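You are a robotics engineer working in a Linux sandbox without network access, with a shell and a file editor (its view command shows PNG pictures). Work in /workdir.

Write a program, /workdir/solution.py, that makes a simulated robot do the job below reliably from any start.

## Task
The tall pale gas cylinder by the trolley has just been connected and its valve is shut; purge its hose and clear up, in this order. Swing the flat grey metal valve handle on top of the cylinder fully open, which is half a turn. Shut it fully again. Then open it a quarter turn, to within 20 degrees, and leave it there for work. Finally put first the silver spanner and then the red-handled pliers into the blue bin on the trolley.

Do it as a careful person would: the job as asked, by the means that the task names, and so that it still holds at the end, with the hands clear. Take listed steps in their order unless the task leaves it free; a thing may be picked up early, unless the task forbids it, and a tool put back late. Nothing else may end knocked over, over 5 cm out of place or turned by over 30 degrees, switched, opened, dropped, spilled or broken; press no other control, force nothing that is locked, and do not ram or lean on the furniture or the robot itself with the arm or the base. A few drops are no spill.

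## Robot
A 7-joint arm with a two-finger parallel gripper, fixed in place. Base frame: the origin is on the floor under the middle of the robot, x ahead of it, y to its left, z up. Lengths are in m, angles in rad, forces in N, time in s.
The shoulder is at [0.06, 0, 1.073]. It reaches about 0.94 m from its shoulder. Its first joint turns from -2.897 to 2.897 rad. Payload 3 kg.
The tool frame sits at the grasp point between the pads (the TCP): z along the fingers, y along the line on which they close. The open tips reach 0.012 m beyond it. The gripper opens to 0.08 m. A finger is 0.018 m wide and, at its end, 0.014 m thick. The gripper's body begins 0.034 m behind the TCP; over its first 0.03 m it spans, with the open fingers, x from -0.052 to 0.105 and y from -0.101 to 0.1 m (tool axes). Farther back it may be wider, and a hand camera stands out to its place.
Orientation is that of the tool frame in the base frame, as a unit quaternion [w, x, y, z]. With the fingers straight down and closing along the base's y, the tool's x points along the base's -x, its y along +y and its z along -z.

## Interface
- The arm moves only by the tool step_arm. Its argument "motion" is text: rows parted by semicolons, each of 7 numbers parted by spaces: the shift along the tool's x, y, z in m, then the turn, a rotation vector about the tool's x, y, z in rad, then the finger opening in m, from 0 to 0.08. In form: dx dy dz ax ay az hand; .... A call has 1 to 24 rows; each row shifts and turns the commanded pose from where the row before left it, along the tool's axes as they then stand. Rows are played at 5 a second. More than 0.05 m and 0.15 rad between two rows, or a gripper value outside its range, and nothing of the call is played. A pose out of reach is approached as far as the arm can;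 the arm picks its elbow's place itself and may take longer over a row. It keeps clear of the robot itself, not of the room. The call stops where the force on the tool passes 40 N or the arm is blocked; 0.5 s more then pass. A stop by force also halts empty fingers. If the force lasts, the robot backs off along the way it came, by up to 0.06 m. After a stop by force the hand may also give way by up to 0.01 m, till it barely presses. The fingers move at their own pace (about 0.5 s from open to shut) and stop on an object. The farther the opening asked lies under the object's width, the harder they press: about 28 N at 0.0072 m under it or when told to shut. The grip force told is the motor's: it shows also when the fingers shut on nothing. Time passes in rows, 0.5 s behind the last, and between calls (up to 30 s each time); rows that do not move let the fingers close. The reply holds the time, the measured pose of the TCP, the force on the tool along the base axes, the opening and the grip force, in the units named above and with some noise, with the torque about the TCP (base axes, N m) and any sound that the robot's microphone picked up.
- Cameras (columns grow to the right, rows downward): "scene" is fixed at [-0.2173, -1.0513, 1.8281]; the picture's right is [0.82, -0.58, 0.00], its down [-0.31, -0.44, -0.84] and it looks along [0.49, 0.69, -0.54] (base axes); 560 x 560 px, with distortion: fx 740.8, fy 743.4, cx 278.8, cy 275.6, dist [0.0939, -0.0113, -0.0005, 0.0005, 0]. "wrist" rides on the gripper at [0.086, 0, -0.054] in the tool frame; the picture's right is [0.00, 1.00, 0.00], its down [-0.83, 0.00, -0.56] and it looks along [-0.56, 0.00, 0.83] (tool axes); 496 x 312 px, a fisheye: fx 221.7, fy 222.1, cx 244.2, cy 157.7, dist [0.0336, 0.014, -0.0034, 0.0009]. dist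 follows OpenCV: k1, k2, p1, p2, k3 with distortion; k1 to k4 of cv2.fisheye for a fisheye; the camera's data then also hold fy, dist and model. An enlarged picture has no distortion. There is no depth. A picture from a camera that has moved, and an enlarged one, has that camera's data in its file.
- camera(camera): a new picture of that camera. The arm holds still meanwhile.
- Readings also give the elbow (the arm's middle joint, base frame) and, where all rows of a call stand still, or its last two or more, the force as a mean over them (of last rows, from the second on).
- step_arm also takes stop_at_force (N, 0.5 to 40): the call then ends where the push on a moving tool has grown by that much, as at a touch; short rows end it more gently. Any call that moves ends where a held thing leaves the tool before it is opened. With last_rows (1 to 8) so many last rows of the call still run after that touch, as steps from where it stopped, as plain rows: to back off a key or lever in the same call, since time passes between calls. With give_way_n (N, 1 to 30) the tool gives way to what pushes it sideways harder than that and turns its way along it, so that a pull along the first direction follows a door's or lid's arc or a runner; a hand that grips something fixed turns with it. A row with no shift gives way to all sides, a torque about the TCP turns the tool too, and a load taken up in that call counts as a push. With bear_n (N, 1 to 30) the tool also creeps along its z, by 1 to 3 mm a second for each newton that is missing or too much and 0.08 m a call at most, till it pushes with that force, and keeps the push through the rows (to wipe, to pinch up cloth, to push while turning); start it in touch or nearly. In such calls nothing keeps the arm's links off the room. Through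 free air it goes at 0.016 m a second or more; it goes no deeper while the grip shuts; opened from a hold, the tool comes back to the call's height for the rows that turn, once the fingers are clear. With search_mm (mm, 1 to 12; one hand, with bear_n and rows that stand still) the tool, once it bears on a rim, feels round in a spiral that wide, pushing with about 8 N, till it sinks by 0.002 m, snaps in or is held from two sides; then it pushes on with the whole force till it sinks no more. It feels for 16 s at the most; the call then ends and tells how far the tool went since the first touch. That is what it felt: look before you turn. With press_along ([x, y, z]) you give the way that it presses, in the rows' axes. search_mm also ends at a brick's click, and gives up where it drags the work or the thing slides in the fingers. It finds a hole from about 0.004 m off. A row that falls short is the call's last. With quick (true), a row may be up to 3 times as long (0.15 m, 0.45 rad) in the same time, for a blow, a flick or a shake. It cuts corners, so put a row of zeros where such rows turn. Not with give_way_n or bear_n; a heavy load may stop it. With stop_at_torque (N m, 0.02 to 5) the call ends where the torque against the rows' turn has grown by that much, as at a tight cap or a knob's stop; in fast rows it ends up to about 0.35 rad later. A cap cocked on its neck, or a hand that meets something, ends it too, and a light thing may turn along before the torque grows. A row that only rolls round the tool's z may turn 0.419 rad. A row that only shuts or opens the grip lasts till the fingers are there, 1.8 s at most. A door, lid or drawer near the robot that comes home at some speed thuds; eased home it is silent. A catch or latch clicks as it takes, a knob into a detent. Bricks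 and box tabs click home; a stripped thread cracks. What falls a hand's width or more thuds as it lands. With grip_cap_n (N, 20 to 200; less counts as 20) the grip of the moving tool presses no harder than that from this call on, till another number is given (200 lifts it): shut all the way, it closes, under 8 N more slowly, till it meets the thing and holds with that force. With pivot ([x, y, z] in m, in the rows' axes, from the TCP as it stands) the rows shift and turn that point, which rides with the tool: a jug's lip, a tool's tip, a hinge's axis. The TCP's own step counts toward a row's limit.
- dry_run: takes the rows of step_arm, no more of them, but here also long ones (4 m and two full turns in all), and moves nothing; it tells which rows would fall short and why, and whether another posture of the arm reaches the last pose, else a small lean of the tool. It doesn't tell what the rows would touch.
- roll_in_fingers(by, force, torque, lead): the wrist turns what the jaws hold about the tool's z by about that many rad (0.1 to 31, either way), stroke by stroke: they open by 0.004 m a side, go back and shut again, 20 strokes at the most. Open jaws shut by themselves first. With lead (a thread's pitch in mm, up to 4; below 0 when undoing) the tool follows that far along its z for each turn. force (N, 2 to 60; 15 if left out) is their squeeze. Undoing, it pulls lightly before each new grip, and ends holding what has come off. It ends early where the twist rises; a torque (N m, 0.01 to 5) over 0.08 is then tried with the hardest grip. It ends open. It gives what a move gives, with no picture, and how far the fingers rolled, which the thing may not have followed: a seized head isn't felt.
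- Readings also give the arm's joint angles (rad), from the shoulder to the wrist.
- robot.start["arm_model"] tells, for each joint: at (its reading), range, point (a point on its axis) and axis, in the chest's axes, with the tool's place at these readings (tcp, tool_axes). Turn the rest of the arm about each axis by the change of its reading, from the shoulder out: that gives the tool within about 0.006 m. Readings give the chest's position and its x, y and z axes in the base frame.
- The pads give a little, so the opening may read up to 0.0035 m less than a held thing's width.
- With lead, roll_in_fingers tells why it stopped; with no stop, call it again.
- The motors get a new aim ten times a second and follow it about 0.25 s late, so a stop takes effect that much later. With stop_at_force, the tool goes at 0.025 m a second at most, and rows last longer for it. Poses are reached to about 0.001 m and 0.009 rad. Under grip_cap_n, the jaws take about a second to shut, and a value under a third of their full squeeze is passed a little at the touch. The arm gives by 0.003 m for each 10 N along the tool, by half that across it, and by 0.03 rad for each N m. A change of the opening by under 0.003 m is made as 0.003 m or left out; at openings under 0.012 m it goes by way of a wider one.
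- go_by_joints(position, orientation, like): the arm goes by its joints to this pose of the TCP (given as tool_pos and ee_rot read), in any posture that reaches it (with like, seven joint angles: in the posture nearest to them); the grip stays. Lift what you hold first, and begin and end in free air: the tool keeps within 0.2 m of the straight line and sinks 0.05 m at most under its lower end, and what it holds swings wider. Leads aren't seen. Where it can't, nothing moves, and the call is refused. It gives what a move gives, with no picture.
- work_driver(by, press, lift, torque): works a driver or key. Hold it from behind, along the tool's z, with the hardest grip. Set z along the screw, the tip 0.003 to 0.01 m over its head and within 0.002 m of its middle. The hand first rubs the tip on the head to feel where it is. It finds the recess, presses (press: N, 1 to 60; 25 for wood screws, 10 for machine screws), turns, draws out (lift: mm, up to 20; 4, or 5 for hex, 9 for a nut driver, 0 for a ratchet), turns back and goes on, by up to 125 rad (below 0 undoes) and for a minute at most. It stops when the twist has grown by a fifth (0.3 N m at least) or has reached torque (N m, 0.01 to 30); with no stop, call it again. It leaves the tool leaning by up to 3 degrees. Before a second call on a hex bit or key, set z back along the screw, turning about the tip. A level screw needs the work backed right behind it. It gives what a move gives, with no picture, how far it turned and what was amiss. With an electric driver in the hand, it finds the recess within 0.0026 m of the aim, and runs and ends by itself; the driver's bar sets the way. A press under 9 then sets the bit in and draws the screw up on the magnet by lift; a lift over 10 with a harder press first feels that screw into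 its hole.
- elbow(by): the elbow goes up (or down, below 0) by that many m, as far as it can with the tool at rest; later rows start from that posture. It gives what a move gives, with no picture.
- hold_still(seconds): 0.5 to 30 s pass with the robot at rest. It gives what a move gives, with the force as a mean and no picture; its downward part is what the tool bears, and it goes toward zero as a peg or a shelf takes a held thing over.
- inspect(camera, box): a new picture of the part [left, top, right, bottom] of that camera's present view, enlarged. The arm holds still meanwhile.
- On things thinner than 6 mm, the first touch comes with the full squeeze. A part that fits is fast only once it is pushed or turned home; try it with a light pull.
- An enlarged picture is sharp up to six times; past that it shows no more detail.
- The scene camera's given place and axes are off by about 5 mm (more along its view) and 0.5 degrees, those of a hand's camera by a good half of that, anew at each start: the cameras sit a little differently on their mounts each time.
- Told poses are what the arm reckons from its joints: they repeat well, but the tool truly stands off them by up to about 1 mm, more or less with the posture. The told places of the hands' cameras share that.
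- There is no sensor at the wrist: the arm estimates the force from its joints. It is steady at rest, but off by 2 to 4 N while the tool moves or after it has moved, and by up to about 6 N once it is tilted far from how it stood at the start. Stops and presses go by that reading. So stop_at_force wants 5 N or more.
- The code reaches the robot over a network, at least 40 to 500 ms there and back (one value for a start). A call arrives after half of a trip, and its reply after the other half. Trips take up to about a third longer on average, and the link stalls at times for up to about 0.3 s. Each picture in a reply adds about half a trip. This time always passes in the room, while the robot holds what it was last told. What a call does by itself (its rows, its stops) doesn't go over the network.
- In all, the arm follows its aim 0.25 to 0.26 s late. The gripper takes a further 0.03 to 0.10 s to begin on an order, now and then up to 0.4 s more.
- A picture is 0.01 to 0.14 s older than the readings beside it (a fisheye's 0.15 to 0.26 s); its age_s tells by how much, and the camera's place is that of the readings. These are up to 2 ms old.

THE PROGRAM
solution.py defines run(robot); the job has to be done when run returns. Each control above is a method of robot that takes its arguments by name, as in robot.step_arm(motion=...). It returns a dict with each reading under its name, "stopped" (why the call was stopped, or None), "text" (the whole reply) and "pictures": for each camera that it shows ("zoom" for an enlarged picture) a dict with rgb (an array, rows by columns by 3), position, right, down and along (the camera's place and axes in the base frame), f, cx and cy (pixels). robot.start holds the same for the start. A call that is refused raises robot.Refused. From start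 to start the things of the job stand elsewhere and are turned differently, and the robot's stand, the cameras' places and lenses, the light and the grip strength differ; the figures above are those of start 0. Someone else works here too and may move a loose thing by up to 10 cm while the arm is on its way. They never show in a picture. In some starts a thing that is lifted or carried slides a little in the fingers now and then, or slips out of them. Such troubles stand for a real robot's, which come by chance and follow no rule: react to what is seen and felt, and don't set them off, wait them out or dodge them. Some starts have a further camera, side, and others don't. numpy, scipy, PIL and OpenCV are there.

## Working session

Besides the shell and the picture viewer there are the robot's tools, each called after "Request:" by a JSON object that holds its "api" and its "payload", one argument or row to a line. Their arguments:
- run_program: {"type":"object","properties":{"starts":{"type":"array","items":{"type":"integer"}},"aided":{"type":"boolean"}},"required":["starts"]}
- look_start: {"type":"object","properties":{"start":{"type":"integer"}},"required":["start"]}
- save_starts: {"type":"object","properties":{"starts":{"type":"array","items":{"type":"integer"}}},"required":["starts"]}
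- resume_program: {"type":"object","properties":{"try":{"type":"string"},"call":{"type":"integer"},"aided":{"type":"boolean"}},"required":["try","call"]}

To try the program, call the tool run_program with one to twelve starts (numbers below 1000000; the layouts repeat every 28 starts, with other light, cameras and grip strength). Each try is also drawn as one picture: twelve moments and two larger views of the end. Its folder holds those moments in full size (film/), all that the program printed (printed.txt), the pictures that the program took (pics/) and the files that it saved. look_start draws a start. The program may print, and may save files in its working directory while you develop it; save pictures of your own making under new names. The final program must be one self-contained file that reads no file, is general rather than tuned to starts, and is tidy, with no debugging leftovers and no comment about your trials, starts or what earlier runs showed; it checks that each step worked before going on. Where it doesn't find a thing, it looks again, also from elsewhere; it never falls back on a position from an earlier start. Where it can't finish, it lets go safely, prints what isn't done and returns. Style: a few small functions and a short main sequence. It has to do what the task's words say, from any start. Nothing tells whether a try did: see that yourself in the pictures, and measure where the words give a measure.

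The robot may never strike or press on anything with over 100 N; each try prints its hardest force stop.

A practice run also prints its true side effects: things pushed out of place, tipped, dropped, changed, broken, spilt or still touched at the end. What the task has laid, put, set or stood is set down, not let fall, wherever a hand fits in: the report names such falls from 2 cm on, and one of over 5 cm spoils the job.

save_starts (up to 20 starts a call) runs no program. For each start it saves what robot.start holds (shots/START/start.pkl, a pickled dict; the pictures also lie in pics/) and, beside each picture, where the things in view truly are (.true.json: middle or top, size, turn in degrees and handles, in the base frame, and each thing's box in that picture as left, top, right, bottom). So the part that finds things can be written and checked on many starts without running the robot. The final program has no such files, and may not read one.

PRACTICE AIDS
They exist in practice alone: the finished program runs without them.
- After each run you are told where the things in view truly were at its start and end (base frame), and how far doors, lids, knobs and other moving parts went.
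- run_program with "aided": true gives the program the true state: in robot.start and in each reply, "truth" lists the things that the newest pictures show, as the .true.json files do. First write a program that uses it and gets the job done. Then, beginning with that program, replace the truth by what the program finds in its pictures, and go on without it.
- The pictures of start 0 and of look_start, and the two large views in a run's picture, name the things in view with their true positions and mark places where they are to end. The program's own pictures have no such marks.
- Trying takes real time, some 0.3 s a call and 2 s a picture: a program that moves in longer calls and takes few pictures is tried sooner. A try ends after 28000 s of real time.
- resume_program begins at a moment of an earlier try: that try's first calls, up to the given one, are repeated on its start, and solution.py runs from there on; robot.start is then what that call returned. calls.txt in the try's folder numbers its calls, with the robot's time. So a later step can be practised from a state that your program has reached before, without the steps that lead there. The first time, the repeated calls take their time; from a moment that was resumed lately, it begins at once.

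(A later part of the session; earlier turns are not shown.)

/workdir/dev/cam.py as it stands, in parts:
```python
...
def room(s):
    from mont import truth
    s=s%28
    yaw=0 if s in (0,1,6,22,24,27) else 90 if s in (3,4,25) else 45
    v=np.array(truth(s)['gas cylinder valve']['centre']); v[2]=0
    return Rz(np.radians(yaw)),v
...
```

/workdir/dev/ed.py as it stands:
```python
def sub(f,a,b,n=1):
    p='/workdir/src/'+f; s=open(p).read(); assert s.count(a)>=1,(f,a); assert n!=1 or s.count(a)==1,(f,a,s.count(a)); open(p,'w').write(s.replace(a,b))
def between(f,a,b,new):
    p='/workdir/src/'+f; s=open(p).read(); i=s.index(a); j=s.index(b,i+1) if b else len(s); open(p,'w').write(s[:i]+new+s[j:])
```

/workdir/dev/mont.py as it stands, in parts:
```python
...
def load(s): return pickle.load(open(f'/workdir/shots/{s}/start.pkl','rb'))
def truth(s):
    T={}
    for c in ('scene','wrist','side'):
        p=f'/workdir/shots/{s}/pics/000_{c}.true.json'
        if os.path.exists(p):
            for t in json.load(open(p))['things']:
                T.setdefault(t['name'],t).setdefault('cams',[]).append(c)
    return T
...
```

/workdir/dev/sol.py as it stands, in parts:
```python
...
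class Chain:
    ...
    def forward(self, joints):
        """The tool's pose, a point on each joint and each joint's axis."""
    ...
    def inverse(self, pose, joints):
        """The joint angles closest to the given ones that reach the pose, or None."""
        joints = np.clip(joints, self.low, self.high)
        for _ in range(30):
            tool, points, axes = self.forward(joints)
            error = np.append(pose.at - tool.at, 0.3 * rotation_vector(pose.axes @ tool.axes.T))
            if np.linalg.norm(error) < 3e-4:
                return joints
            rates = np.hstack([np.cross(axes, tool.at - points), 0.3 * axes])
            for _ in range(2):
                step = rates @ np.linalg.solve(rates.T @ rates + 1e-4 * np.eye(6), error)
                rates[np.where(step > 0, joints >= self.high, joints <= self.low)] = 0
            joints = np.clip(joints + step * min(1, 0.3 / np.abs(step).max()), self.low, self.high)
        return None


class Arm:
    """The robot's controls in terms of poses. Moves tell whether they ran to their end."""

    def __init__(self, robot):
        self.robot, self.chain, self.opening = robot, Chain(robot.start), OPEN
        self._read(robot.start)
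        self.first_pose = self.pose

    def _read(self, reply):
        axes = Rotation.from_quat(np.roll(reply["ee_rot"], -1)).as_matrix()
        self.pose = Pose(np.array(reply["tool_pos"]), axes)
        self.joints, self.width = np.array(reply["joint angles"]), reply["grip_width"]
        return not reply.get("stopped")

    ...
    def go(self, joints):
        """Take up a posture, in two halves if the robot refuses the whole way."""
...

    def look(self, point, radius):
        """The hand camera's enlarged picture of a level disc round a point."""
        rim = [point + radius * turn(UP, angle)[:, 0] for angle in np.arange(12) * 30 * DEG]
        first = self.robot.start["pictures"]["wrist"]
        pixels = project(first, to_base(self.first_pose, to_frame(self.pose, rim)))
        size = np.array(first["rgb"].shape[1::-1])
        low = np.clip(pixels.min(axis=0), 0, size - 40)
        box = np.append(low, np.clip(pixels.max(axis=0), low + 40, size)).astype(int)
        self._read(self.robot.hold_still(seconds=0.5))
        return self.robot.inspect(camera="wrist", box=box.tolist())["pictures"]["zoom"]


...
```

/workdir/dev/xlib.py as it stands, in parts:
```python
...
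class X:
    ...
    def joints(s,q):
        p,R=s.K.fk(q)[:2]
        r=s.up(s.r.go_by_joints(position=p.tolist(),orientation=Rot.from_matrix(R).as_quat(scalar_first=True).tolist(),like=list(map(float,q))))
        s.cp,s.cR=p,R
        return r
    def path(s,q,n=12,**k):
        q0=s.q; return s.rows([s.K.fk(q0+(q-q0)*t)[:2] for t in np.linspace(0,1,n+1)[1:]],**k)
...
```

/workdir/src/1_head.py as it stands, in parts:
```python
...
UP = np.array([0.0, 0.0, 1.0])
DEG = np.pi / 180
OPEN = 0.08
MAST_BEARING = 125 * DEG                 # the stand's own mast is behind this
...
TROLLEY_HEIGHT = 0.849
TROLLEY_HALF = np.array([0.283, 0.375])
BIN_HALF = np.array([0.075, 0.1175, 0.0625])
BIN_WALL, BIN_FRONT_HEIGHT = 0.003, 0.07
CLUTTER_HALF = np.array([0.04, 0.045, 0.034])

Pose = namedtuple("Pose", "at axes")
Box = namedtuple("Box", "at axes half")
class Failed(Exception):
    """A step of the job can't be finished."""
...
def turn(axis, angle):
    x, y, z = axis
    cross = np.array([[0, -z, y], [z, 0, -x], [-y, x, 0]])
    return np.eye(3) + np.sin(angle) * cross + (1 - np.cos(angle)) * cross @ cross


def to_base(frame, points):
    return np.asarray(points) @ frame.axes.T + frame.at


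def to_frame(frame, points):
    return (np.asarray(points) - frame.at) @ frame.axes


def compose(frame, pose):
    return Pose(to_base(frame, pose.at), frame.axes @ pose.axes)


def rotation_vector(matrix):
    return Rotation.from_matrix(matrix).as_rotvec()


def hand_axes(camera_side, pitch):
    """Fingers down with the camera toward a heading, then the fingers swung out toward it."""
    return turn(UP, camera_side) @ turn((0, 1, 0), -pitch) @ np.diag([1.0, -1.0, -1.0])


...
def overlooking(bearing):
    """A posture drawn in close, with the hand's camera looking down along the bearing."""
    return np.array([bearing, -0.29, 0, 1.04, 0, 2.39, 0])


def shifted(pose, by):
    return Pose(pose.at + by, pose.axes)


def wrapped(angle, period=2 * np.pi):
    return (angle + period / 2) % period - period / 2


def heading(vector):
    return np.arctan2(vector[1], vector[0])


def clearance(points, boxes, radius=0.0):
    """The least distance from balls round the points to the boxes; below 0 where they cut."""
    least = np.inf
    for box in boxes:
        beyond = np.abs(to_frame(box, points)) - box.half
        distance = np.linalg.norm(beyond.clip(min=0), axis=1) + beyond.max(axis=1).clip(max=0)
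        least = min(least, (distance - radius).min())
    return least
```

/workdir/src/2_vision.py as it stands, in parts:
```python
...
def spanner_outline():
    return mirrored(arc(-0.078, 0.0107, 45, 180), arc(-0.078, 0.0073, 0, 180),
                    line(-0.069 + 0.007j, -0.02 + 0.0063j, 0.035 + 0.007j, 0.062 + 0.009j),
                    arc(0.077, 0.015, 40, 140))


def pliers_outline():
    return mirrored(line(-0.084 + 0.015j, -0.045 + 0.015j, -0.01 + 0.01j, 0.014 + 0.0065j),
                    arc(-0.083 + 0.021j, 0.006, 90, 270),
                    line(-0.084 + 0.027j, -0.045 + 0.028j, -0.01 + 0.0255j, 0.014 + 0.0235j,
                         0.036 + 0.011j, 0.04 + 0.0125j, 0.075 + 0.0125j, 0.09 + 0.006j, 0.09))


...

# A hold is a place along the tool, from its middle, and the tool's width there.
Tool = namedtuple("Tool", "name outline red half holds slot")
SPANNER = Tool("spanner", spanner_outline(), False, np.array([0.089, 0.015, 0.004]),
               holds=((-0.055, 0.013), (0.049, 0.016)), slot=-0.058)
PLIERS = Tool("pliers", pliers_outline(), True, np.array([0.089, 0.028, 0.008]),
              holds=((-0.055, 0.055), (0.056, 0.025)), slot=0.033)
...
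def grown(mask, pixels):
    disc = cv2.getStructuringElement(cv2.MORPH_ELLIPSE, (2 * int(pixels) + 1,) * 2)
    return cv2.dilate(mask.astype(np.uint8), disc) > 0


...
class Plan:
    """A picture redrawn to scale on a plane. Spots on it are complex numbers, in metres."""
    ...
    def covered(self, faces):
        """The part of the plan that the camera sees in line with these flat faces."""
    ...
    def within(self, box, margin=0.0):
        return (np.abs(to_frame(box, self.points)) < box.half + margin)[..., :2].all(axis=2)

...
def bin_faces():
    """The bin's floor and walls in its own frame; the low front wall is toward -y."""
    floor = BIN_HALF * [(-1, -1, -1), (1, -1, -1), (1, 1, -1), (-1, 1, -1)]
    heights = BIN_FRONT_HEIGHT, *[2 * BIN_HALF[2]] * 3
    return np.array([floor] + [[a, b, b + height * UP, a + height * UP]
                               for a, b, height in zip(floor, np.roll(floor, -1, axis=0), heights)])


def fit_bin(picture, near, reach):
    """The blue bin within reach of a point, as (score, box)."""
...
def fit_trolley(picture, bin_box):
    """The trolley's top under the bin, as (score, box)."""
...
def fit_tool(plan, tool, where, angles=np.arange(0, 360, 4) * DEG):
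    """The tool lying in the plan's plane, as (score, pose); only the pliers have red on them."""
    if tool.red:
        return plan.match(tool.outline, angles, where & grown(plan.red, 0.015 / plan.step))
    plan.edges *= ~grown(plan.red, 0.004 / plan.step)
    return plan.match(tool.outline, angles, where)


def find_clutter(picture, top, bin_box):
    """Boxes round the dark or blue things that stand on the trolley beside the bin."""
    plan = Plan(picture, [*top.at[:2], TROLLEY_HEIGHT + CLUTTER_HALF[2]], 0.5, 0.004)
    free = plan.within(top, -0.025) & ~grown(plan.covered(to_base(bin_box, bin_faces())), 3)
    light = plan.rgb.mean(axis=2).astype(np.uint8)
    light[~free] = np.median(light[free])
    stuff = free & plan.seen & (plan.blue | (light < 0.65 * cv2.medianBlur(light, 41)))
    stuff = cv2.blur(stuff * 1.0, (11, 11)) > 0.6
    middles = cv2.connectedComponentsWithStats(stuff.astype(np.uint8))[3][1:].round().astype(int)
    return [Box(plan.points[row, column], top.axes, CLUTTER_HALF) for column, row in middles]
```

View /workdir/dev/m.png

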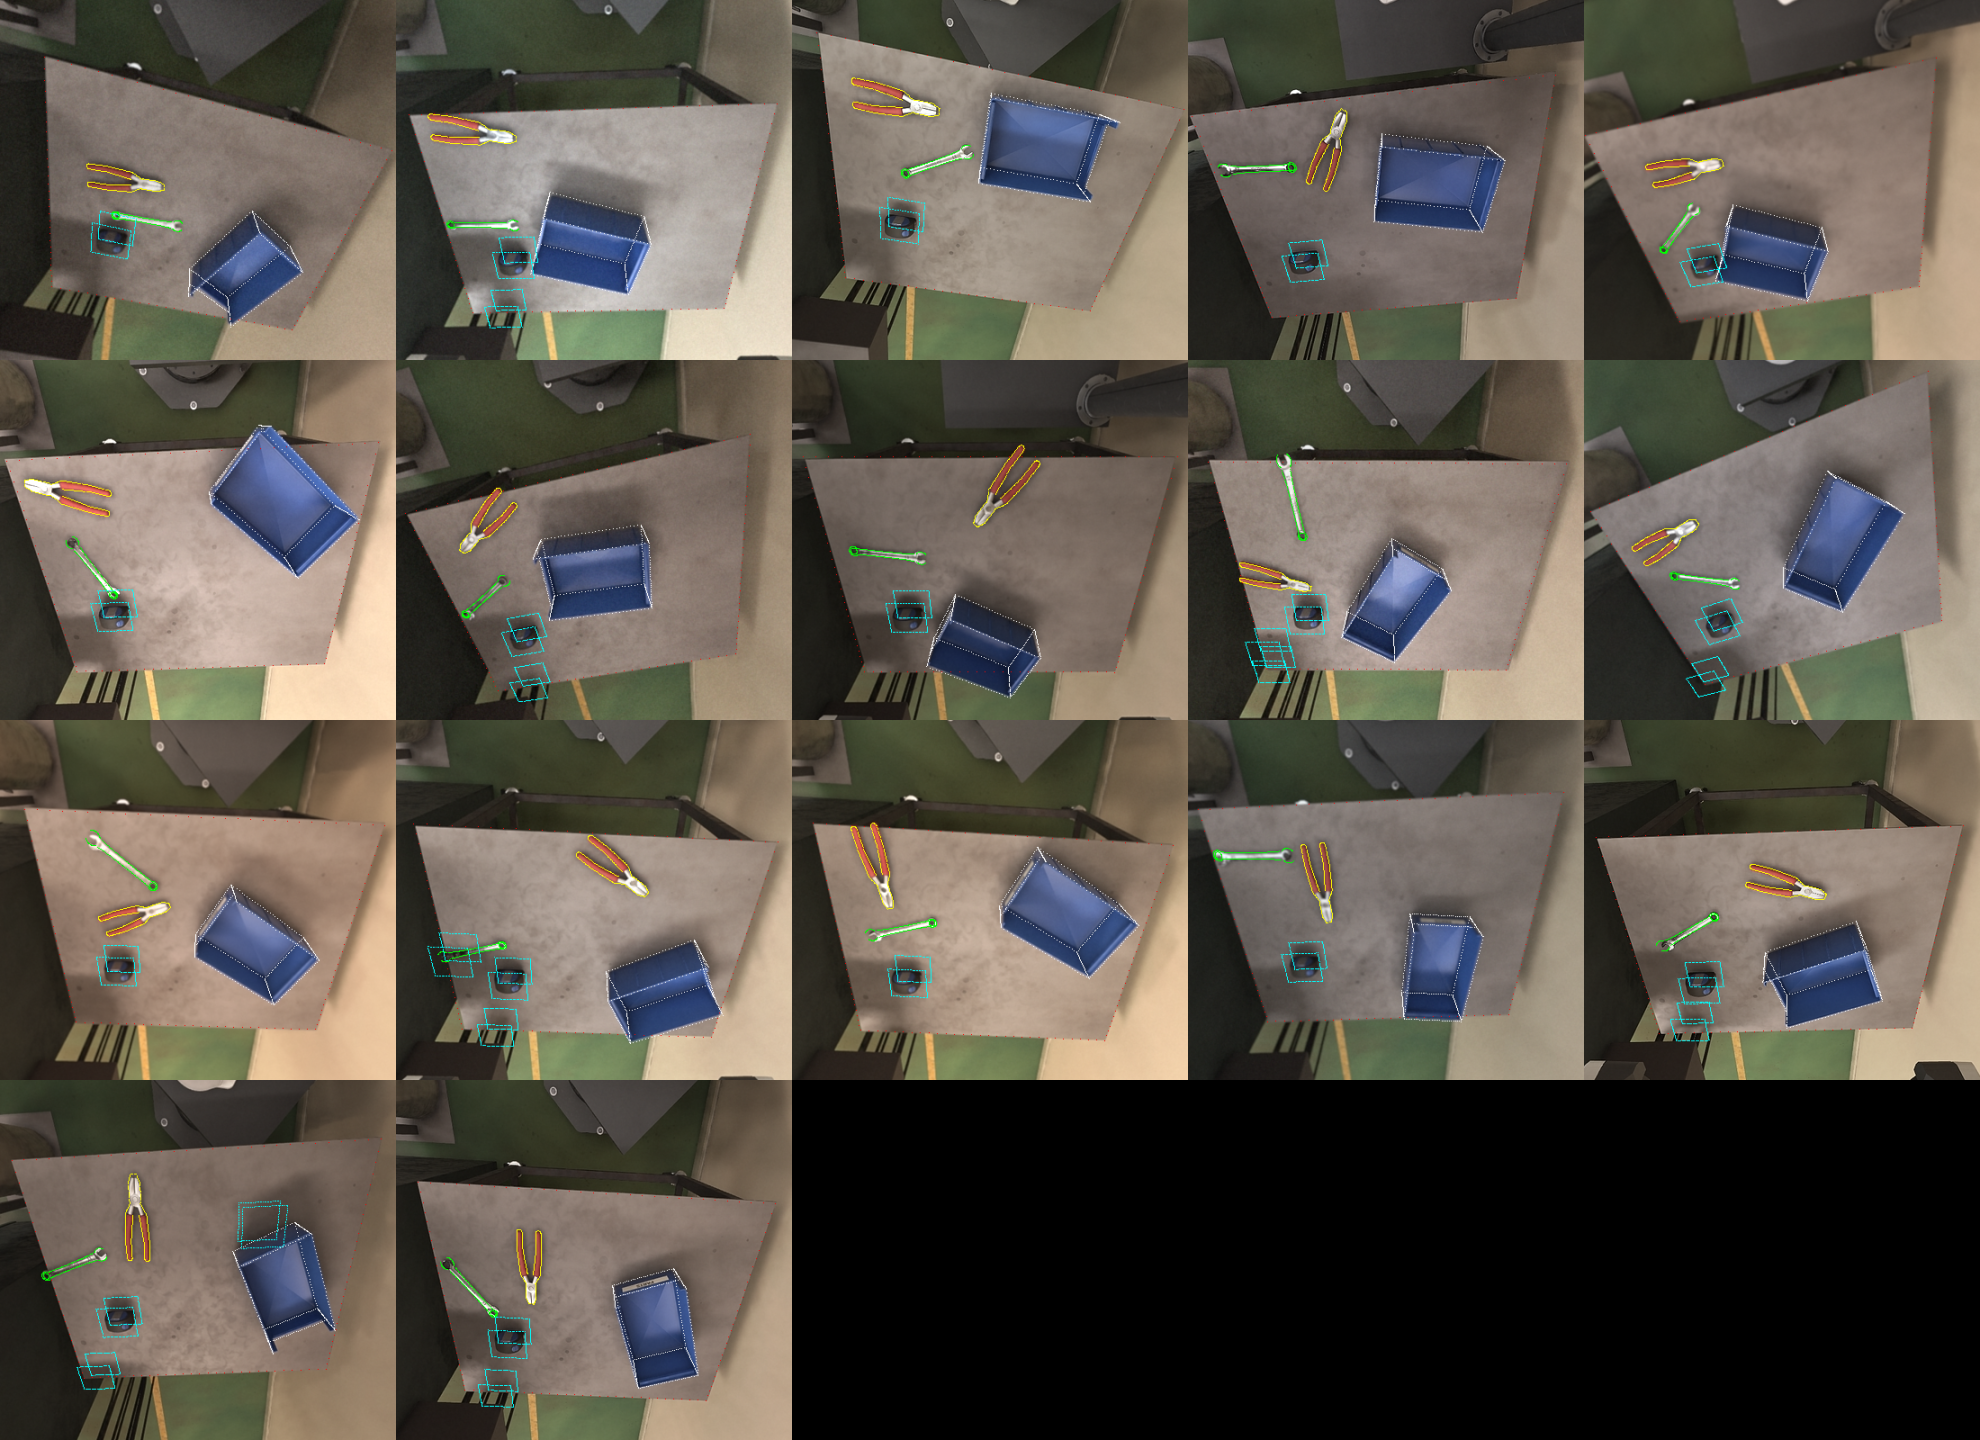

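```bash
cd /workdir && python3 - <<'E'
import sys; sys.path.insert(0,'dev')
from ed import *
between('2_vision.py','def find_clutter',None,'''def find_clutter(picture, top, bin_box):
    """Boxes round the bulky things beside the bin: dark like shadows, but with sharp edges."""
    plan = Plan(picture, [*top.at[:2], TROLLEY_HEIGHT + CLUTTER_HALF[2]], 0.5, 0.004)
    free = plan.covered(to_base(top, [-SQUARE * (top.half - [0.02, 0.02, 0])]))
    free &= plan.seen & ~grown(plan.covered(to_base(bin_box, bin_faces())), 3)
    light = plan.rgb.mean(axis=2)
    dark = cv2.blur(1.0 * (free & (plan.blue | (light < 0.65 * np.median(light[free])))), (11, 11))
    sharp = cv2.blur(free * np.abs(plan.edges), (15, 15))
    bulky = grown((dark > 0.6) & (sharp > 0.55), 3).astype(np.uint8)
    middles = cv2.connectedComponentsWithStats(bulky)[3][1:].round().astype(int)
    return [Box(plan.points[row, column], top.axes, CLUTTER_HALF) for column, row in middles]
''')
sub('2_vision.py','floor = BIN_HALF * [(-1, -1, -1), (1, -1, -1), (1, 1, -1), (-1, 1, -1)]','floor = BIN_HALF * SQUARE')
sub('1_head.py','DEG = np.pi / 180\n','SQUARE = np.array([(-1, -1, -1), (1, -1, -1), (1, 1, -1), (-1, 1, -1)])\nDEG = np.pi / 180\n')
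sub('1_head.py','CLUTTER_HALF','PROP_SLOPE = 44 * DEG\nCARRY_HEIGHT = 0.19\nCLUTTER_HALF')
sub('1_head.py','def rotation_vector','''def inverted(pose):
    return Pose(-pose.at @ pose.axes, pose.axes.T)


def rotation_vector''')
sub('1_head.py','def clearance','''def grid(low, high, spacing=0.02):
    """Points that fill a box."""
    return np.array(list(product(*(np.linspace(a, b, int(abs(b - a) / spacing) + 2)
                                   for a, b in zip(low, high)))))


def clearance''')
sub('3_arm.py','''class Arm:''','''    def from_above(self, pose):
        """Joint angles with the elbow up for a pose whose fingers point down, or None."""
        bearing, middle = self.bearing(pose.at), (self.low[6] + self.high[6]) / 2
        roll = middle + wrapped(bearing - heading(-pose.axes[:, 0]) - middle)
        return self.inverse(pose, [bearing, 0.2, 0, 1.9, 0, 1.05, roll])


def hand_points(opening):
    """Points that fill the hand with its camera, and the fingers, in the tool frame."""
    finger = grid((-0.009, opening / 2, -0.03), (0.009, opening / 2 + 0.016, 0.012))
    return np.vstack([grid((-0.02, -0.101, -0.11), (0.02, 0.101, -0.034)),
                      grid((-0.052, -0.017, -0.084), (-0.029, 0.017, -0.047)),
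                      grid((0.02, -0.012, -0.085), (0.108, 0.012, -0.052)),
                      finger, finger * [1, -1, 1]])


class Arm:''')
sub('3_arm.py','''        return None


    def from_above''','''        return None

    def from_above''')
E
cat > src/5_bench.py <<'E'


# ---------------------------------------------------------------- the trolley

class Bench:
    """What the hand's camera has last seen of the trolley and the things on it."""

    def __init__(self, arm):
        self.arm, self.clutter, self.lying = arm, [], {}
        first = arm.chain.bearing(arm.pose.at)
        for aside in (0, 50, -50, 100, -100, 150, -150):
            arm.go(overlooking(np.clip(first + aside * DEG, -MAST_BEARING, MAST_BEARING)))
            picture = arm.look_wide()
            bin_score, self.bin = fit_bin(picture, arm.pose.at, 0.7)
            top_score, self.top = fit_trolley(picture, self.bin)
            if bin_score > 0.7 and top_score > 0.25:
                self.bearing = arm.chain.bearing(self.top.at)
                return
        raise Failed("the trolley with the blue bin is nowhere to be seen")

    def survey(self, tools, view=0):
        """Look over the trolley, from the drawn-in posture or from above one of its quarters."""
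        arm = self.arm
        arm.go(overlooking(self.bearing))
        if view:
            quarter = to_base(self.top, -SQUARE[view % 4] * self.top.half * [0.3, 0.4, 1])
            above = Pose(quarter + 0.35 * UP, hand_axes(arm.chain.bearing(quarter), 30 * DEG))
            if (joints := arm.chain.from_above(above)) is not None:
                arm.go(joints)
        middle = np.append(self.top.at[:2], TROLLEY_HEIGHT)
        picture = arm.look_wide() if view else arm.look(middle, 0.47)
        self.see_bin(picture)
        if not view:
            self.top = fit_trolley(picture, self.bin)[1]
            self.clutter = find_clutter(picture, self.top, self.bin)
        self.lying = {}
        for tool in tools:
            if self.see_tool(tool, picture, middle, 0.45):
                self.inspect(tool)

    def see_bin(self, picture):
        score, box = fit_bin(picture, self.bin.at, 0.2)
        if score > 0.6:
            self.bin = box
        return score > 0.6

    def see_tool(self, tool, picture, near, reach):
        """Look for a tool that lies on the trolley within reach of a point."""
        plan = Plan(picture, [*near[:2], TROLLEY_HEIGHT + tool.half[2]], reach + 0.1, 0.0007 + reach / 350)
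        plan.edges *= ~grown(plan.blue, 3) & plan.within(self.top, 0.05)
        score, pose = fit_tool(plan, tool, plan.within(self.top) & (np.abs(plan.spots) < reach))
        self.lying.pop(tool.name, None)
        if score > 0.35:
            self.lying[tool.name] = Box(*pose, tool.half)
        return tool.name in self.lying

    def inspect(self, tool):
        """Look closely where the tool was last seen; tells whether it is still about there."""
        near = self.lying[tool.name].at
        return self.see_tool(tool, self.arm.look(near, 0.12), near, 0.03)

    def walls(self):
        """Whatever may stand just beyond the trolley's short ends, and the arm's own column."""
        ends = [Box(to_base(self.top, [0, way * (self.top.half[1] + 0.13), 0]), self.top.axes,
                    np.array([0.35, 0.1, 2.0])) for way in (-1, 1)]
        return ends + [Box(self.arm.chain.shoulder - 0.4 * UP, np.eye(3), np.array([0.09, 0.09, 0.5]))]

    def obstacles(self, tool):
        others = [box for name, box in self.lying.items() if name != tool.name]
        return [self.bin] + self.clutter + others


# ---------------------------------------------------------------- planning

Grasp = namedtuple("Grasp", "hold width camera_side lean wall")


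def grasp_pose(grasp, lying):
    """The hand on a lying tool. It leans over the short end, its fingertips just clear of the top."""
    short_end = np.sign(grasp.hold) * lying.axes[:, 0]
    axes = hand_axes(heading(grasp.camera_side * short_end), -grasp.camera_side * grasp.lean)
    tips = 0.012 * np.cos(grasp.lean) + 0.009 * abs(np.sin(grasp.lean)) + 0.001
    return Pose(to_base(lying, [grasp.hold, 0, tips - lying.half[2]]), axes)


def propped_pose(grasp, tool, bin_box):
    """The tool across the bin, its long end down at the foot of the chosen wall."""
    across = grasp.wall * bin_box.axes[:, 0]
    axes = turn(UP, heading(across)) @ turn((0, 1, 0), PROP_SLOPE)
    inside = BIN_HALF - BIN_WALL - 0.7 * tool.half[2] - [0.003, 0, 0.001]
    foot = to_base(bin_box, [grasp.wall * inside[0], tool.slot, -inside[2]])
    return Pose(foot - tool.half[0] * axes[:, 0], axes @ turn(UP, np.pi * (grasp.hold > 0)))


def release_pose(grasp, tool, bin_box):
    """The hand on the propped tool, and by how much that has to be raised to clear the rim."""
    pose = compose(propped_pose(grasp, tool, bin_box),
                   grasp_pose(grasp, Box(np.zeros(3), np.eye(3), tool.half)))
    points = to_frame(bin_box, to_base(pose, hand_points(0)))
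    over_rim = (np.abs(points) > BIN_HALF - [0.003, 0.02, 0])[:, :2].any(axis=1)
    rise = max(0.0, BIN_HALF[2] + 0.005 - points[over_rim, 2].min())
    return shifted(pose, rise * UP), rise


def crowding(gap, wanted):
    return (max(0.0, wanted - gap) / wanted) ** 2


def posture_cost(bench, joints, points):
    """How near a posture is to the joints' limits, and the wrist and hand points to the walls."""
    if joints is None:
        return np.inf
    chain = bench.arm.chain
    hand, links, _ = chain.forward(joints)
    walls = bench.walls()
    gap = min(clearance(to_base(hand, points), walls), clearance(links[5:], walls, 0.06))
    play = np.minimum(joints - chain.low, chain.high - joints).min()
    return crowding(gap, 0.05) + 0.5 * crowding(play, 0.3) + crowding(joints[1] + 0.8, 0.5)


def grasp_cost(bench, tool, grasp):
    chain, lying = bench.arm.chain, bench.lying[tool.name]
    pick, (release, rise) = grasp_pose(grasp, lying), release_pose(grasp, tool, bench.bin)
    hand = hand_points(min(OPEN, grasp.width + 0.022))
    loaded = np.vstack([hand, to_frame(pick, to_base(lying, grid(-tool.half, tool.half)))])
    postures = [chain.from_above(shifted(pose, height * UP)) for pose, height in
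                ((pick, CARRY_HEIGHT), (release, 0.16), (pick, 0), (release, 0))]
    if any(joints is None for joints in postures):
        return np.inf
    postures += list(np.linspace(*postures[:2], 8)[1:-1])
    return (max(posture_cost(bench, joints, loaded) for joints in postures)
            + 2 * crowding(clearance(to_base(pick, hand), bench.obstacles(tool)), 0.02)
            + 30 * rise + 0.02 * np.abs(postures[0] - postures[1]).sum()
            + 0.3 * (grasp.hold > 0) + 0.1 * (grasp.camera_side < 0))


def best_grasp(bench, tool):
    stances = (1, 20), (1, 10), (1, 0), (-1, 32), (-1, 20)
    grasps = [Grasp(*hold, side, lean * DEG, wall)
              for hold, (side, lean), wall in product(tool.holds, stances, (-1, 1))]
    return min((grasp_cost(bench, tool, grasp), grasp) for grasp in grasps)
E
python3 - <<'E'
import sys; sys.path.insert(0,'/workdir/dev')
from ed import *
sub('3_arm.py','    def look(self, point','''    def look_wide(self):
        self._read(self.robot.hold_still(seconds=0.5))
        return self.robot.camera(camera="wrist")["pictures"]["wrist"]

    def look(self, point''')
E
dev/build.sh; cat > dev/p1.py <<'E'
from rp import *
from cam import room
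import sol,time; from sol import *
np.set_printoptions(precision=2,suppress=True,linewidth=200)
class R: pass
def mk(s):
    r=R(); r.start=load(s); a=Arm(r); T=truth(s); B=Bench.__new__(Bench); B.arm=a
    def bx(n,half):
        A=turn(UP,T[n]['yaw']*DEG); c=np.array(T[n]['centre'])+(n=='pliers')*.01*A[:,1]; c[2]=.849+half[2]; return Box(c,A,half)
    B.bin=bx('parts bin',BIN_HALF); p=r.start['pictures']['wrist']; B.top=fit_trolley(p,B.bin)[1]; B.clutter=find_clutter(p,B.top,B.bin)
    B.lying={t.name:bx(t.name,t.half) for t in (SPANNER,PLIERS)}
    Rr,o=room(s)
    W=[Box(Rr@np.array(c)+o,Rr,np.array(h)) for c,h in (((.751,-.194,1),(.5,.5,2)),((0,1.65,1),(2,.5,2)),((-.51,0,1),(.1,.6,2)))]
    return B,W
if __name__=='__main__':
  for s in range(28):
    B,W=mk(s); ch=B.arm.chain
    for t in (SPANNER,PLIERS):
        t0=time.time(); c,g=best_grasp(B,t); pick=grasp_pose(g,B.lying[t.name]); rel,rise=release_pose(g,t,B.bin)
        Q=[ch.from_above(shifted(p,h*UP)) for p,h in ((pick,CARRY_HEIGHT),(rel,.16),(pick,0),(rel,0))]; Q+=list(np.linspace(*Q[:2],12))
        H=hand_points(g.width+.022); L=np.vstack([H,to_frame(pick,to_base(B.lying[t.name],grid(-t.half,t.half)))])
        wc=min(min(clearance(to_base(ch.forward(q)[0],L),W),clearance(ch.forward(q)[1][2:],W,.07)) for q in Q)
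        print(s,len(B.clutter),t.name[:2],'%.2f'%c,g.hold,g.camera_side,round(g.lean/DEG),'rise %.3f obst %.3f wall %.3f'%(rise,clearance(to_base(pick,H),B.obstacles(t)),wc),'q2 %.2f q4 %.2f'%(min(q[1] for q in Q),max(q[3] for q in Q)),'q7 %.1f %.1f'%(Q[0][6],Q[1][6]),'%.1fs'%(time.time()-t0))
        del B.lying[t.name]
E
cd dev; python3 p1.py; python3 v1.py | awk '{print $1,$(NF-2)}' | tr '\n' ';'
```

```text
0 1 sp 0.35 -0.055 1 10 rise 0.000 obst 0.028 wall 0.044 q2 -0.55 q4 2.72 q7 -1.2 0.8 0.1s
0 1 pl 0.14 -0.055 1 10 rise 0.000 obst 0.109 wall 0.071 q2 -0.44 q4 2.73 q7 1.4 0.9 0.1s
1 1 sp 0.33 -0.055 -1 32 rise 0.000 obst 0.014 wall 0.053 q2 -0.15 q4 2.31 q7 -2.3 -3.4 0.1s
1 1 pl 0.38 0.056 1 20 rise 0.000 obst 0.100 wall 0.050 q2 -0.32 q4 2.59 q7 -3.0 -3.2 0.1s
2 1 sp 0.52 0.049 -1 32 rise 0.000 obst 0.016 wall 0.201 q2 0.06 q4 2.15 q7 -1.1 -0.8 0.1s
2 1 pl 0.42 0.056 1 10 rise 0.000 obst 0.024 wall 0.132 q2 -0.29 q4 2.58 q7 1.6 -0.6 0.1s
3 1 sp 1.02 -0.055 -1 20 rise 0.011 obst 0.055 wall 0.023 q2 0.12 q4 2.09 q7 0.9 0.5 0.1s
3 1 pl 0.37 0.056 1 20 rise 0.000 obst 0.095 wall 0.179 q2 -0.35 q4 2.62 q7 -2.6 -2.5 0.2s
4 0 sp 0.97 -0.055 1 0 rise 0.006 obst 0.059 wall 0.031 q2 -0.10 q4 2.42 q7 -2.9 -2.7 0.1s
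4 0 pl 0.08 -0.055 1 10 rise 0.000 obst 0.117 wall 0.115 q2 -0.09 q4 2.35 q7 -2.5 -2.6 0.1s
5 1 sp 0.15 -0.055 -1 32 rise 0.000 obst 0.046 wall 0.152 q2 -0.20 q4 2.40 q7 -0.4 -1.0 0.1s
5 1 pl 2.89 -0.055 -1 20 rise 0.012 obst 0.047 wall 0.014 q2 -0.01 q4 2.17 q7 1.0 -1.3 0.1s
6 1 sp 0.10 -0.055 1 10 rise 0.000 obst 0.019 wall 0.027 q2 -0.34 q4 2.51 q7 -2.0 -0.6 0.1s
6 1 pl 0.41 0.056 1 10 rise 0.000 obst 0.109 wall 0.064 q2 -0.38 q4 2.69 q7 0.6 -0.7 0.1s
7 1 sp 0.52 -0.055 -1 32 rise 0.000 obst 0.011 wall 0.164 q2 -0.31 q4 2.58 q7 -0.8 0.8 0.1s
7 1 pl 0.38 0.056 1 10 rise 0.000 obst 0.028 wall 0.162 q2 -0.34 q4 2.63 q7 1.2 0.7 0.1s
8 1 sp 3.65 0.049 -1 20 rise 0.016 obst 0.037 wall -0.028 q2 0.38 q4 1.71 q7 0.8 -0.1 0.2s
8 1 pl 0.37 -0.055 1 10 rise 0.000 obst 0.216 wall 0.098 q2 -0.54 q4 2.82 q7 -1.1 -3.5 0.2s
9 1 sp 0.06 -0.055 1 20 rise 0.000 obst 0.024 wall 0.118 q2 -0.21 q4 2.38 q7 1.3 0.7 0.1s
9 1 pl 0.24 -0.055 1 10 rise 0.000 obst 0.217 wall 0.060 q2 -0.45 q4 2.75 q7 -0.9 -1.8 0.1s
10 1 sp 0.33 -0.055 1 10 rise 0.000 obst 0.031 wall 0.049 q2 -0.51 q4 2.80 q7 1.0 1.5 0.1s
10 1 pl 0.45 0.056 -1 32 rise 0.000 obst 0.025 wall 0.188 q2 0.05 q4 2.16 q7 -0.3 -1.4 0.1s
11 1 sp 0.19 -0.055 -1 32 rise 0.000 obst 0.048 wall 0.118 q2 0.02 q4 2.22 q7 -1.9 -0.4 0.2s
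11 1 pl 0.12 -0.055 1 20 rise 0.000 obst 0.096 wall 0.193 q2 -0.22 q4 2.49 q7 -1.8 -0.2 0.1s
12 1 sp 1.80 0.049 -1 32 rise 0.000 obst 0.009 wall 0.031 q2 -0.37 q4 2.64 q7 -1.9 -1.7 0.1s
12 1 pl 0.17 -0.055 -1 32 rise 0.000 obst 0.037 wall 0.128 q2 -0.32 q4 2.51 q7 -0.2 -1.7 0.2s
13 1 sp 2.89 -0.055 -1 20 rise 0.011 obst 0.044 wall -0.013 q2 0.08 q4 2.10 q7 1.0 0.2 0.1s
13 1 pl 0.41 0.056 1 10 rise 0.000 obst 0.077 wall 0.081 q2 -0.31 q4 2.60 q7 1.4 0.3 0.1s
14 1 sp 2.34 -0.055 1 0 rise 0.006 obst 0.069 wall -0.001 q2 0.01 q4 2.17 q7 -1.2 -1.2 0.1s
14 1 pl 0.18 -0.055 1 10 rise 0.000 obst 0.116 wall 0.155 q2 -0.45 q4 2.76 q7 -0.3 -1.3 0.1s
15 1 sp 0.21 -0.055 1 10 rise 0.000 obst 0.028 wall 0.014 q2 -0.47 q4 2.76 q7 1.3 0.9 0.1s
15 1 pl 1.34 0.056 -1 32 rise 0.000 obst 0.128 wall 0.084 q2 -0.74 q4 2.93 q7 -1.2 -2.2 0.1s
16 1 sp 0.59 -0.055 1 10 rise 0.000 obst 0.021 wall 0.031 q2 -0.67 q4 2.82 q7 0.6 0.7 0.1s
16 1 pl 0.72 -0.055 1 0 rise 0.006 obst 0.044 wall 0.120 q2 -0.65 q4 2.92 q7 0.7 0.8 0.1s
17 1 sp 2.36 -0.055 1 0 rise 0.006 obst 0.003 wall 0.027 q2 0.29 q4 1.87 q7 1.5 0.8 0.1s
17 1 pl 0.17 -0.055 1 10 rise 0.000 obst 0.084 wall 0.170 q2 -0.37 q4 2.66 q7 1.7 0.9 0.1s
18 1 sp 2.55 0.049 -1 20 rise 0.016 obst 0.002 wall 0.050 q2 -0.34 q4 2.55 q7 1.0 0.9 0.1s
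18 1 pl 0.15 -0.055 1 10 rise 0.000 obst 0.037 wall 0.148 q2 -0.44 q4 2.73 q7 1.2 0.4 0.1s
19 1 sp 0.54 -0.055 -1 32 rise 0.000 obst 0.011 wall 0.173 q2 0.45 q4 1.63 q7 -1.1 -1.8 0.1s
19 1 pl 0.07 -0.055 1 10 rise 0.000 obst 0.102 wall 0.062 q2 0.06 q4 2.17 q7 -2.2 -1.6 0.1s
20 1 sp 0.09 -0.055 1 10 rise 0.000 obst 0.026 wall 0.156 q2 -0.39 q4 2.71 q7 0.2 -0.0 0.1s
20 1 pl 0.83 -0.055 1 10 rise 0.000 obst 0.098 wall 0.032 q2 -0.39 q4 2.68 q7 1.2 0.1 0.1s
21 1 sp 2.10 0.049 -1 20 rise 0.016 obst 0.051 wall 0.001 q2 0.28 q4 1.80 q7 0.9 1.4 0.1s
21 1 pl 0.13 -0.055 1 10 rise 0.000 obst 0.099 wall 0.120 q2 -0.23 q4 2.52 q7 1.5 -1.7 0.1s
22 1 sp 0.47 0.049 1 10 rise 0.003 obst 0.028 wall 0.080 q2 -0.37 q4 2.66 q7 1.3 1.4 0.1s
22 1 pl 0.35 0.056 1 10 rise 0.000 obst 0.022 wall 0.077 q2 -0.21 q4 2.50 q7 1.1 1.4 0.1s
23 1 sp 1.01 -0.055 1 0 rise 0.006 obst 0.008 wall 0.136 q2 -0.36 q4 2.66 q7 -2.3 0.5 0.1s
23 1 pl 0.98 -0.055 -1 20 rise 0.012 obst 0.124 wall 0.034 q2 -0.57 q4 2.74 q7 0.7 -2.8 0.2s
24 1 sp 0.15 -0.055 1 10 rise 0.000 obst 0.015 wall 0.138 q2 -0.31 q4 2.56 q7 -1.5 -1.6 0.1s
24 1 pl 0.59 -0.055 1 10 rise 0.000 obst 0.104 wall 0.079 q2 -0.59 q4 2.76 q7 -1.0 -1.7 0.1s
25 1 sp 0.08 -0.055 1 10 rise 0.000 obst 0.031 wall 0.104 q2 -0.30 q4 2.60 q7 1.2 0.2 0.1s
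25 1 pl 0.09 -0.055 1 20 rise 0.000 obst 0.033 wall 0.148 q2 -0.24 q4 2.40 q7 -3.1 0.4 0.1s
26 1 sp 0.75 0.049 1 0 rise 0.010 obst 0.017 wall 0.075 q2 0.13 q4 2.09 q7 0.8 -0.3 0.1s
26 1 pl 0.11 -0.055 1 10 rise 0.000 obst 0.086 wall 0.063 q2 -0.00 q4 2.25 q7 -2.2 -0.4 0.1s
27 1 sp 3.34 -0.055 1 0 rise 0.006 obst -0.003 wall 0.026 q2 0.35 q4 1.70 q7 1.4 0.3 0.1s
27 1 pl 0.38 0.056 1 10 rise 0.000 obst 0.061 wall 0.089 q2 -0.23 q4 2.53 q7 1.0 0.4 0.1s
2 1;13 1;23 1;25 1;4 1;28 1;29 1;31 1;33 1;34 1;35 1;36 2;37 1;38 1;39 1;40 1;42 1;
```

```bash
cd /workdir && python3 - <<'E'
import sys; sys.path.insert(0,'dev')
from ed import *
between('2_vision.py','# A hold is','# ------','''# A hold is a place along the tool, from its middle, and the tool's width there; the ends come
# first. The slot is the tool's place along the bin.
Tool = namedtuple("Tool", "name outline red half slot holds")
SPANNER = Tool("spanner", spanner_outline(), False, np.array([0.089, 0.015, 0.004]), -0.058,
               [(-0.055, 0.013), (0.049, 0.016), (-0.028, 0.013), (-0.001, 0.013), (0.026, 0.013)])
PLIERS = Tool("pliers", pliers_outline(), True, np.array([0.089, 0.028, 0.008]), 0.033,
              [(-0.055, 0.055), (0.056, 0.025), (-0.025, 0.053), (0.001, 0.05)])


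''')
sub('2_vision.py','sharp > 0.55','sharp > 0.45')
sub('5_bench.py','self.top.half[1] + 0.13','self.top.half[1] + 0.11')
sub('5_bench.py','''    def obstacles(''','''    def travel(self, pose):
        """Go to a pose over the trolley, turning the hand only above its middle, where there is room."""
        arm, chain = self.arm, self.arm.chain
        middle = np.append(self.top.at[:2], TROLLEY_HEIGHT + CARRY_HEIGHT + 0.03)
        hub, goal = chain.from_above(Pose(middle, hand_axes(self.bearing + np.pi, 0))), chain.from_above(pose)
        if hub is None or goal is None:
            raise Failed("that part of the trolley is out of reach")
        for joints in (np.append(hub[:6], arm.joints[6]), np.append(hub[:6], goal[6]), goal):
            arm.go(joints)

    def obstacles(''')
sub('5_bench.py','camera_side lean wall','camera_side lean')
between('5_bench.py','def propped_pose',None,'''def propped_pose(grasp, tool, bin_box, wall):
    """The tool across the bin, its long end down at the foot of one wall (1 or -1)."""
    axes = turn(UP, heading(wall * bin_box.axes[:, 0])) @ turn((0, 1, 0), PROP_SLOPE)
    inside = BIN_HALF - BIN_WALL - 0.7 * tool.half[2] - [0.003, 0, 0.001]
    foot = to_base(bin_box, [wall * inside[0], tool.slot, -inside[2]])
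    return Pose(foot - tool.half[0] * axes[:, 0], axes @ turn(UP, np.pi * (grasp.hold > 0)))


def release_pose(grasp, tool, bin_box, wall):
    """The hand on the propped tool, and by how much that has to be raised to clear the rim."""
    pose = compose(propped_pose(grasp, tool, bin_box, wall),
                   grasp_pose(grasp, Box(np.zeros(3), np.eye(3), tool.half)))
    points = to_frame(bin_box, to_base(pose, hand_points(0)))
    over_rim = (np.abs(points) > BIN_HALF - [0.003, 0.02, 0])[:, :2].any(axis=1)
    rise = max(0.0, BIN_HALF[2] + 0.005 - points[over_rim, 2].min())
    return shifted(pose, rise * UP), rise


def crowding(gap, wanted):
    return (max(0.0, wanted - gap) / wanted) ** 2


def posture_cost(bench, joints):
    """How near a posture is to the joints' limits, and the wrist and hand to the walls."""
    if joints is None:
        return np.inf
    chain, walls = bench.arm.chain, bench.walls()
    hand, links, axes = chain.forward(joints)
    wrist = [links[5], links[5] + 0.08 * axes[5], *to_base(hand, [-0.14 * UP, -0.22 * UP])]
    gap = min(clearance(to_base(hand, hand_points(0)), walls), clearance(wrist, walls, 0.055))
    play = np.minimum(joints - chain.low, chain.high - joints).min()
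    elbow_ahead = joints[1] + 0.9
    return crowding(gap, 0.03) + 0.4 * crowding(play, 0.3) + crowding(elbow_ahead, 0.6)


def reach_cost(bench, pose):
    return max(posture_cost(bench, bench.arm.chain.from_above(shifted(pose, height * UP)))
               for height in (0, CARRY_HEIGHT))


def pick_cost(bench, tool, grasp, lying):
    pose = grasp_pose(grasp, lying)
    gap = clearance(to_base(pose, hand_points(grasp.width + JAW_PLAY)), bench.obstacles(tool))
    return reach_cost(bench, pose) + 1.5 * crowding(gap, 0.02)


def best_wall(bench, tool, grasp):
    """The wall of the bin at which to stand the tool's foot, as (cost, wall)."""
    def cost(wall):
        pose, rise = release_pose(grasp, tool, bench.bin, wall)
        return reach_cost(bench, pose) + 30 * rise
    return min((cost(wall), wall) for wall in (-1, 1))


def best_end_grasp(bench, tool, lying):
    """The grasp by which the tool is best picked up and propped in the bin, as (cost, grasp)."""
    stances = (1, 20), (1, 12), (1, 0), (-1, 32), (-1, 22)
    grasps = [Grasp(*hold, side, lean * DEG) for hold, (side, lean) in product(tool.holds[:2], stances)]
    return min((pick_cost(bench, tool, grasp, lying) + best_wall(bench, tool, grasp)[0]
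                + 0.3 * (grasp.hold > 0) + 0.1 * (grasp.camera_side < 0), grasp) for grasp in grasps)


def best_free_grasp(bench, tool, lying):
    """The grasp with the most room, anywhere along the tool, as (cost, grasp)."""
    grasps = [Grasp(*hold, side, lean * DEG)
              for hold, side, lean in product(tool.holds, (1, -1), (0, 10, -10, 20, -20))]
    return min((pick_cost(bench, tool, grasp, lying) + abs(grasp.hold) + 0.1 * abs(grasp.lean), grasp)
               for grasp in grasps)


def best_free_spot(bench, tool, grasp):
    """Where to lay a tool down so that it can be taken by its end, as (cost, box)."""
    reach = np.append(TROLLEY_HALF - 0.11, 0)
    spots = to_base(bench.top, grid(-reach, reach, 0.05)[::2] + (bench.top.half + tool.half) * UP)
    things = bench.obstacles(tool) + bench.walls()
    roomy = sorted(spots, key=lambda spot: -clearance([spot], things))[:6]
    boxes = [Box(spot, turn(UP, angle * DEG), tool.half) for spot in roomy for angle in range(0, 360, 45)]

    def cost(box):
        gap = clearance(to_base(box, grid(-tool.half, tool.half)), things)
        return crowding(gap, 0.03) + pick_cost(bench, tool, grasp, box) + best_end_grasp(bench, tool, box)[0]
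    return min(((cost(box), box) for box in boxes), key=lambda option: option[0])
''')
sub('1_head.py','CLUTTER_HALF','JAW_PLAY = 0.022\nCLUTTER_HALF')
s=open('dev/p1.py').read()
s=s[:s.index("if __name__")]+'''def real(B,W,t,g,ly):
    ch=B.arm.chain; pick=grasp_pose(g,ly); q=ch.from_above(pick); hand,links,axes=ch.forward(q)
    wrist = [links[5], links[5] + 0.08 * axes[5], *to_base(hand, [-0.14 * UP, -0.22 * UP])]
    H=to_base(pick,hand_points(g.width+.022))
    return '(%.3f %d %d) obst %.3f wall %.3f'%(g.hold,g.camera_side,round(g.lean/DEG),clearance(H,B.obstacles(t)),min(clearance(H,W),clearance(wrist,W,.055)))
if __name__=='__main__':
  for s in range(28):
    B,W=mk(s)
    for t in (SPANNER,PLIERS):
        ly=B.lying[t.name]; c,g=best_end_grasp(B,t,ly)
        if c>.29:
            t0=time.time(); c2,g2=best_free_grasp(B,t,ly); c3,b=best_free_spot(B,t,g2)
            print(s,len(B.clutter),t.name[:2],'%.2f'%c,real(B,W,t,g,ly),'| %.2f'%c2,real(B,W,t,g2,ly),'| %.2f'%c3,'%.1fs'%(time.time()-t0))
        del B.lying[t.name]
'''
open('dev/p1.py','w').write(s)
E
dev/build.sh; cd dev; python3 p1.py
```

```text
0 1 sp 0.35 (-0.055 1 0) obst 0.031 wall 0.053 | 0.02 (-0.001 1 10) obst 0.020 wall 0.070 | 0.22 4.8s
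1 1 sp 0.44 (-0.055 -1 32) obst 0.011 wall 0.123 | 0.80 (-0.055 -1 20) obst 0.006 wall 0.106 | 0.00 5.6s
1 1 pl 0.31 (0.056 1 12) obst 0.095 wall 0.056 | 0.00 (0.001 -1 0) obst 0.045 wall 0.146 | 0.00 5.4s
2 1 sp 0.46 (0.049 -1 32) obst 0.016 wall 0.275 | 0.05 (0.049 1 0) obst 0.031 wall 0.277 | 0.10 5.4s
2 1 pl 0.34 (0.056 1 12) obst 0.029 wall 0.234 | 0.06 (0.056 -1 0) obst 0.022 wall 0.170 | 0.03 4.7s
3 1 sp 1.84 (0.049 1 12) obst 0.000 wall 0.188 | 0.06 (-0.055 -1 0) obst 0.040 wall 0.072 | 0.00 5.0s
3 1 pl 0.31 (0.056 1 20) obst 0.095 wall 0.301 | 0.10 (0.056 1 20) obst 0.095 wall 0.301 | 0.01 6.3s
4 1 sp 1.62 (0.049 1 0) obst 0.004 wall 0.156 | 1.06 (0.049 1 0) obst 0.004 wall 0.156 | 0.08 4.4s
5 1 pl 6.77 (0.056 1 0) obst -0.021 wall 0.170 | 0.06 (-0.025 -1 -10) obst 0.018 wall 0.100 | 0.00 4.4s
6 1 pl 0.32 (0.056 1 12) obst 0.109 wall 0.168 | 0.00 (0.001 -1 0) obst 0.099 wall 0.048 | 0.00 4.4s
7 1 sp 0.37 (-0.055 -1 32) obst 0.011 wall 0.230 | 0.11 (-0.028 -1 20) obst 0.024 wall 0.196 | 0.00 4.3s
7 1 pl 0.31 (0.056 1 12) obst 0.025 wall 0.260 | 0.02 (0.001 -1 0) obst 0.018 wall 0.151 | 0.00 4.1s
8 1 sp 6.46 (-0.055 1 12) obst -0.022 wall 0.130 | 1.71 (0.026 -1 -10) obst 0.000 wall 0.051 | 0.00 6.4s
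9 1 pl 0.32 (-0.055 1 12) obst 0.218 wall 0.060 | 0.00 (0.001 -1 0) obst 0.177 wall 0.068 | 0.00 5.3s
10 1 pl 0.37 (0.056 1 20) obst 0.036 wall 0.187 | 0.02 (0.001 -1 10) obst 0.094 wall 0.183 | 0.12 4.2s
12 1 sp 0.83 (0.049 -1 32) obst 0.009 wall 0.105 | 0.71 (-0.028 -1 -20) obst 0.011 wall 0.059 | 0.00 3.8s
13 1 sp 6.91 (0.049 1 0) obst -0.021 wall 0.140 | 0.06 (-0.028 -1 -10) obst 0.018 wall 0.074 | 0.00 5.0s
13 1 pl 0.30 (0.056 1 12) obst 0.074 wall 0.186 | 0.00 (0.001 1 0) obst 0.126 wall 0.120 | 0.00 5.0s
14 1 sp 3.10 (0.049 1 0) obst -0.003 wall 0.061 | 0.70 (0.026 -1 0) obst 0.016 wall 0.048 | 0.00 4.5s
15 1 pl 0.97 (0.056 -1 32) obst 0.131 wall 0.206 | 0.58 (0.001 1 -10) obst 0.181 wall 0.130 | 0.08 4.6s
16 1 sp 0.41 (-0.055 1 0) obst 0.019 wall 0.111 | 0.06 (-0.055 1 0) obst 0.019 wall 0.111 | 0.40 5.5s
16 1 pl 0.55 (-0.055 1 0) obst 0.044 wall 0.219 | 0.05 (0.001 -1 10) obst 0.102 wall 0.137 | 0.10 4.3s
17 1 sp 1.48 (-0.055 1 0) obst 0.001 wall 0.112 | 0.02 (-0.001 1 10) obst 0.040 wall 0.069 | 0.00 3.8s
18 1 sp 3.60 (-0.055 -1 32) obst -0.011 wall 0.192 | 1.41 (0.049 -1 10) obst 0.001 wall 0.061 | 0.00 4.0s
19 1 sp 0.38 (-0.055 -1 22) obst 0.016 wall 0.232 | 0.20 (-0.055 -1 20) obst 0.015 wall 0.229 | 0.00 6.4s
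21 2 sp 5.53 (-0.055 1 20) obst -0.018 wall 0.175 | 0.08 (0.049 -1 -10) obst 0.021 wall 0.061 | 0.00 3.8s
22 1 sp 0.36 (0.049 1 12) obst 0.028 wall 0.133 | 0.00 (-0.001 -1 0) obst 0.033 wall 0.082 | 0.00 4.6s
22 1 pl 0.30 (0.056 1 12) obst 0.022 wall 0.182 | 0.00 (0.001 1 0) obst 0.024 wall 0.113 | 0.00 4.4s
23 1 sp 0.72 (-0.055 1 0) obst 0.008 wall 0.136 | 0.04 (-0.001 1 20) obst 0.025 wall 0.164 | 0.01 4.4s
23 1 pl 1.67 (0.056 1 0) obst 0.029 wall 0.194 | 0.34 (-0.025 -1 10) obst 0.120 wall 0.075 | 0.09 4.8s
24 1 pl 1.51 (-0.055 1 12) obst 0.106 wall 0.079 | 1.07 (0.001 -1 10) obst 0.029 wall 0.083 | 0.02 4.2s
26 1 sp 1.13 (0.049 1 0) obst 0.014 wall 0.155 | 0.17 (0.049 -1 0) obst 0.014 wall 0.105 | 0.00 5.7s
27 1 sp 2.73 (-0.055 1 0) obst -0.006 wall 0.110 | 0.39 (-0.028 1 -10) obst 0.012 wall 0.050 | 0.18 5.0s
27 1 pl 0.30 (0.056 1 12) obst 0.059 wall 0.193 | 0.00 (0.001 -1 0) obst 0.120 wall 0.072 | 0.00 4.4s
```

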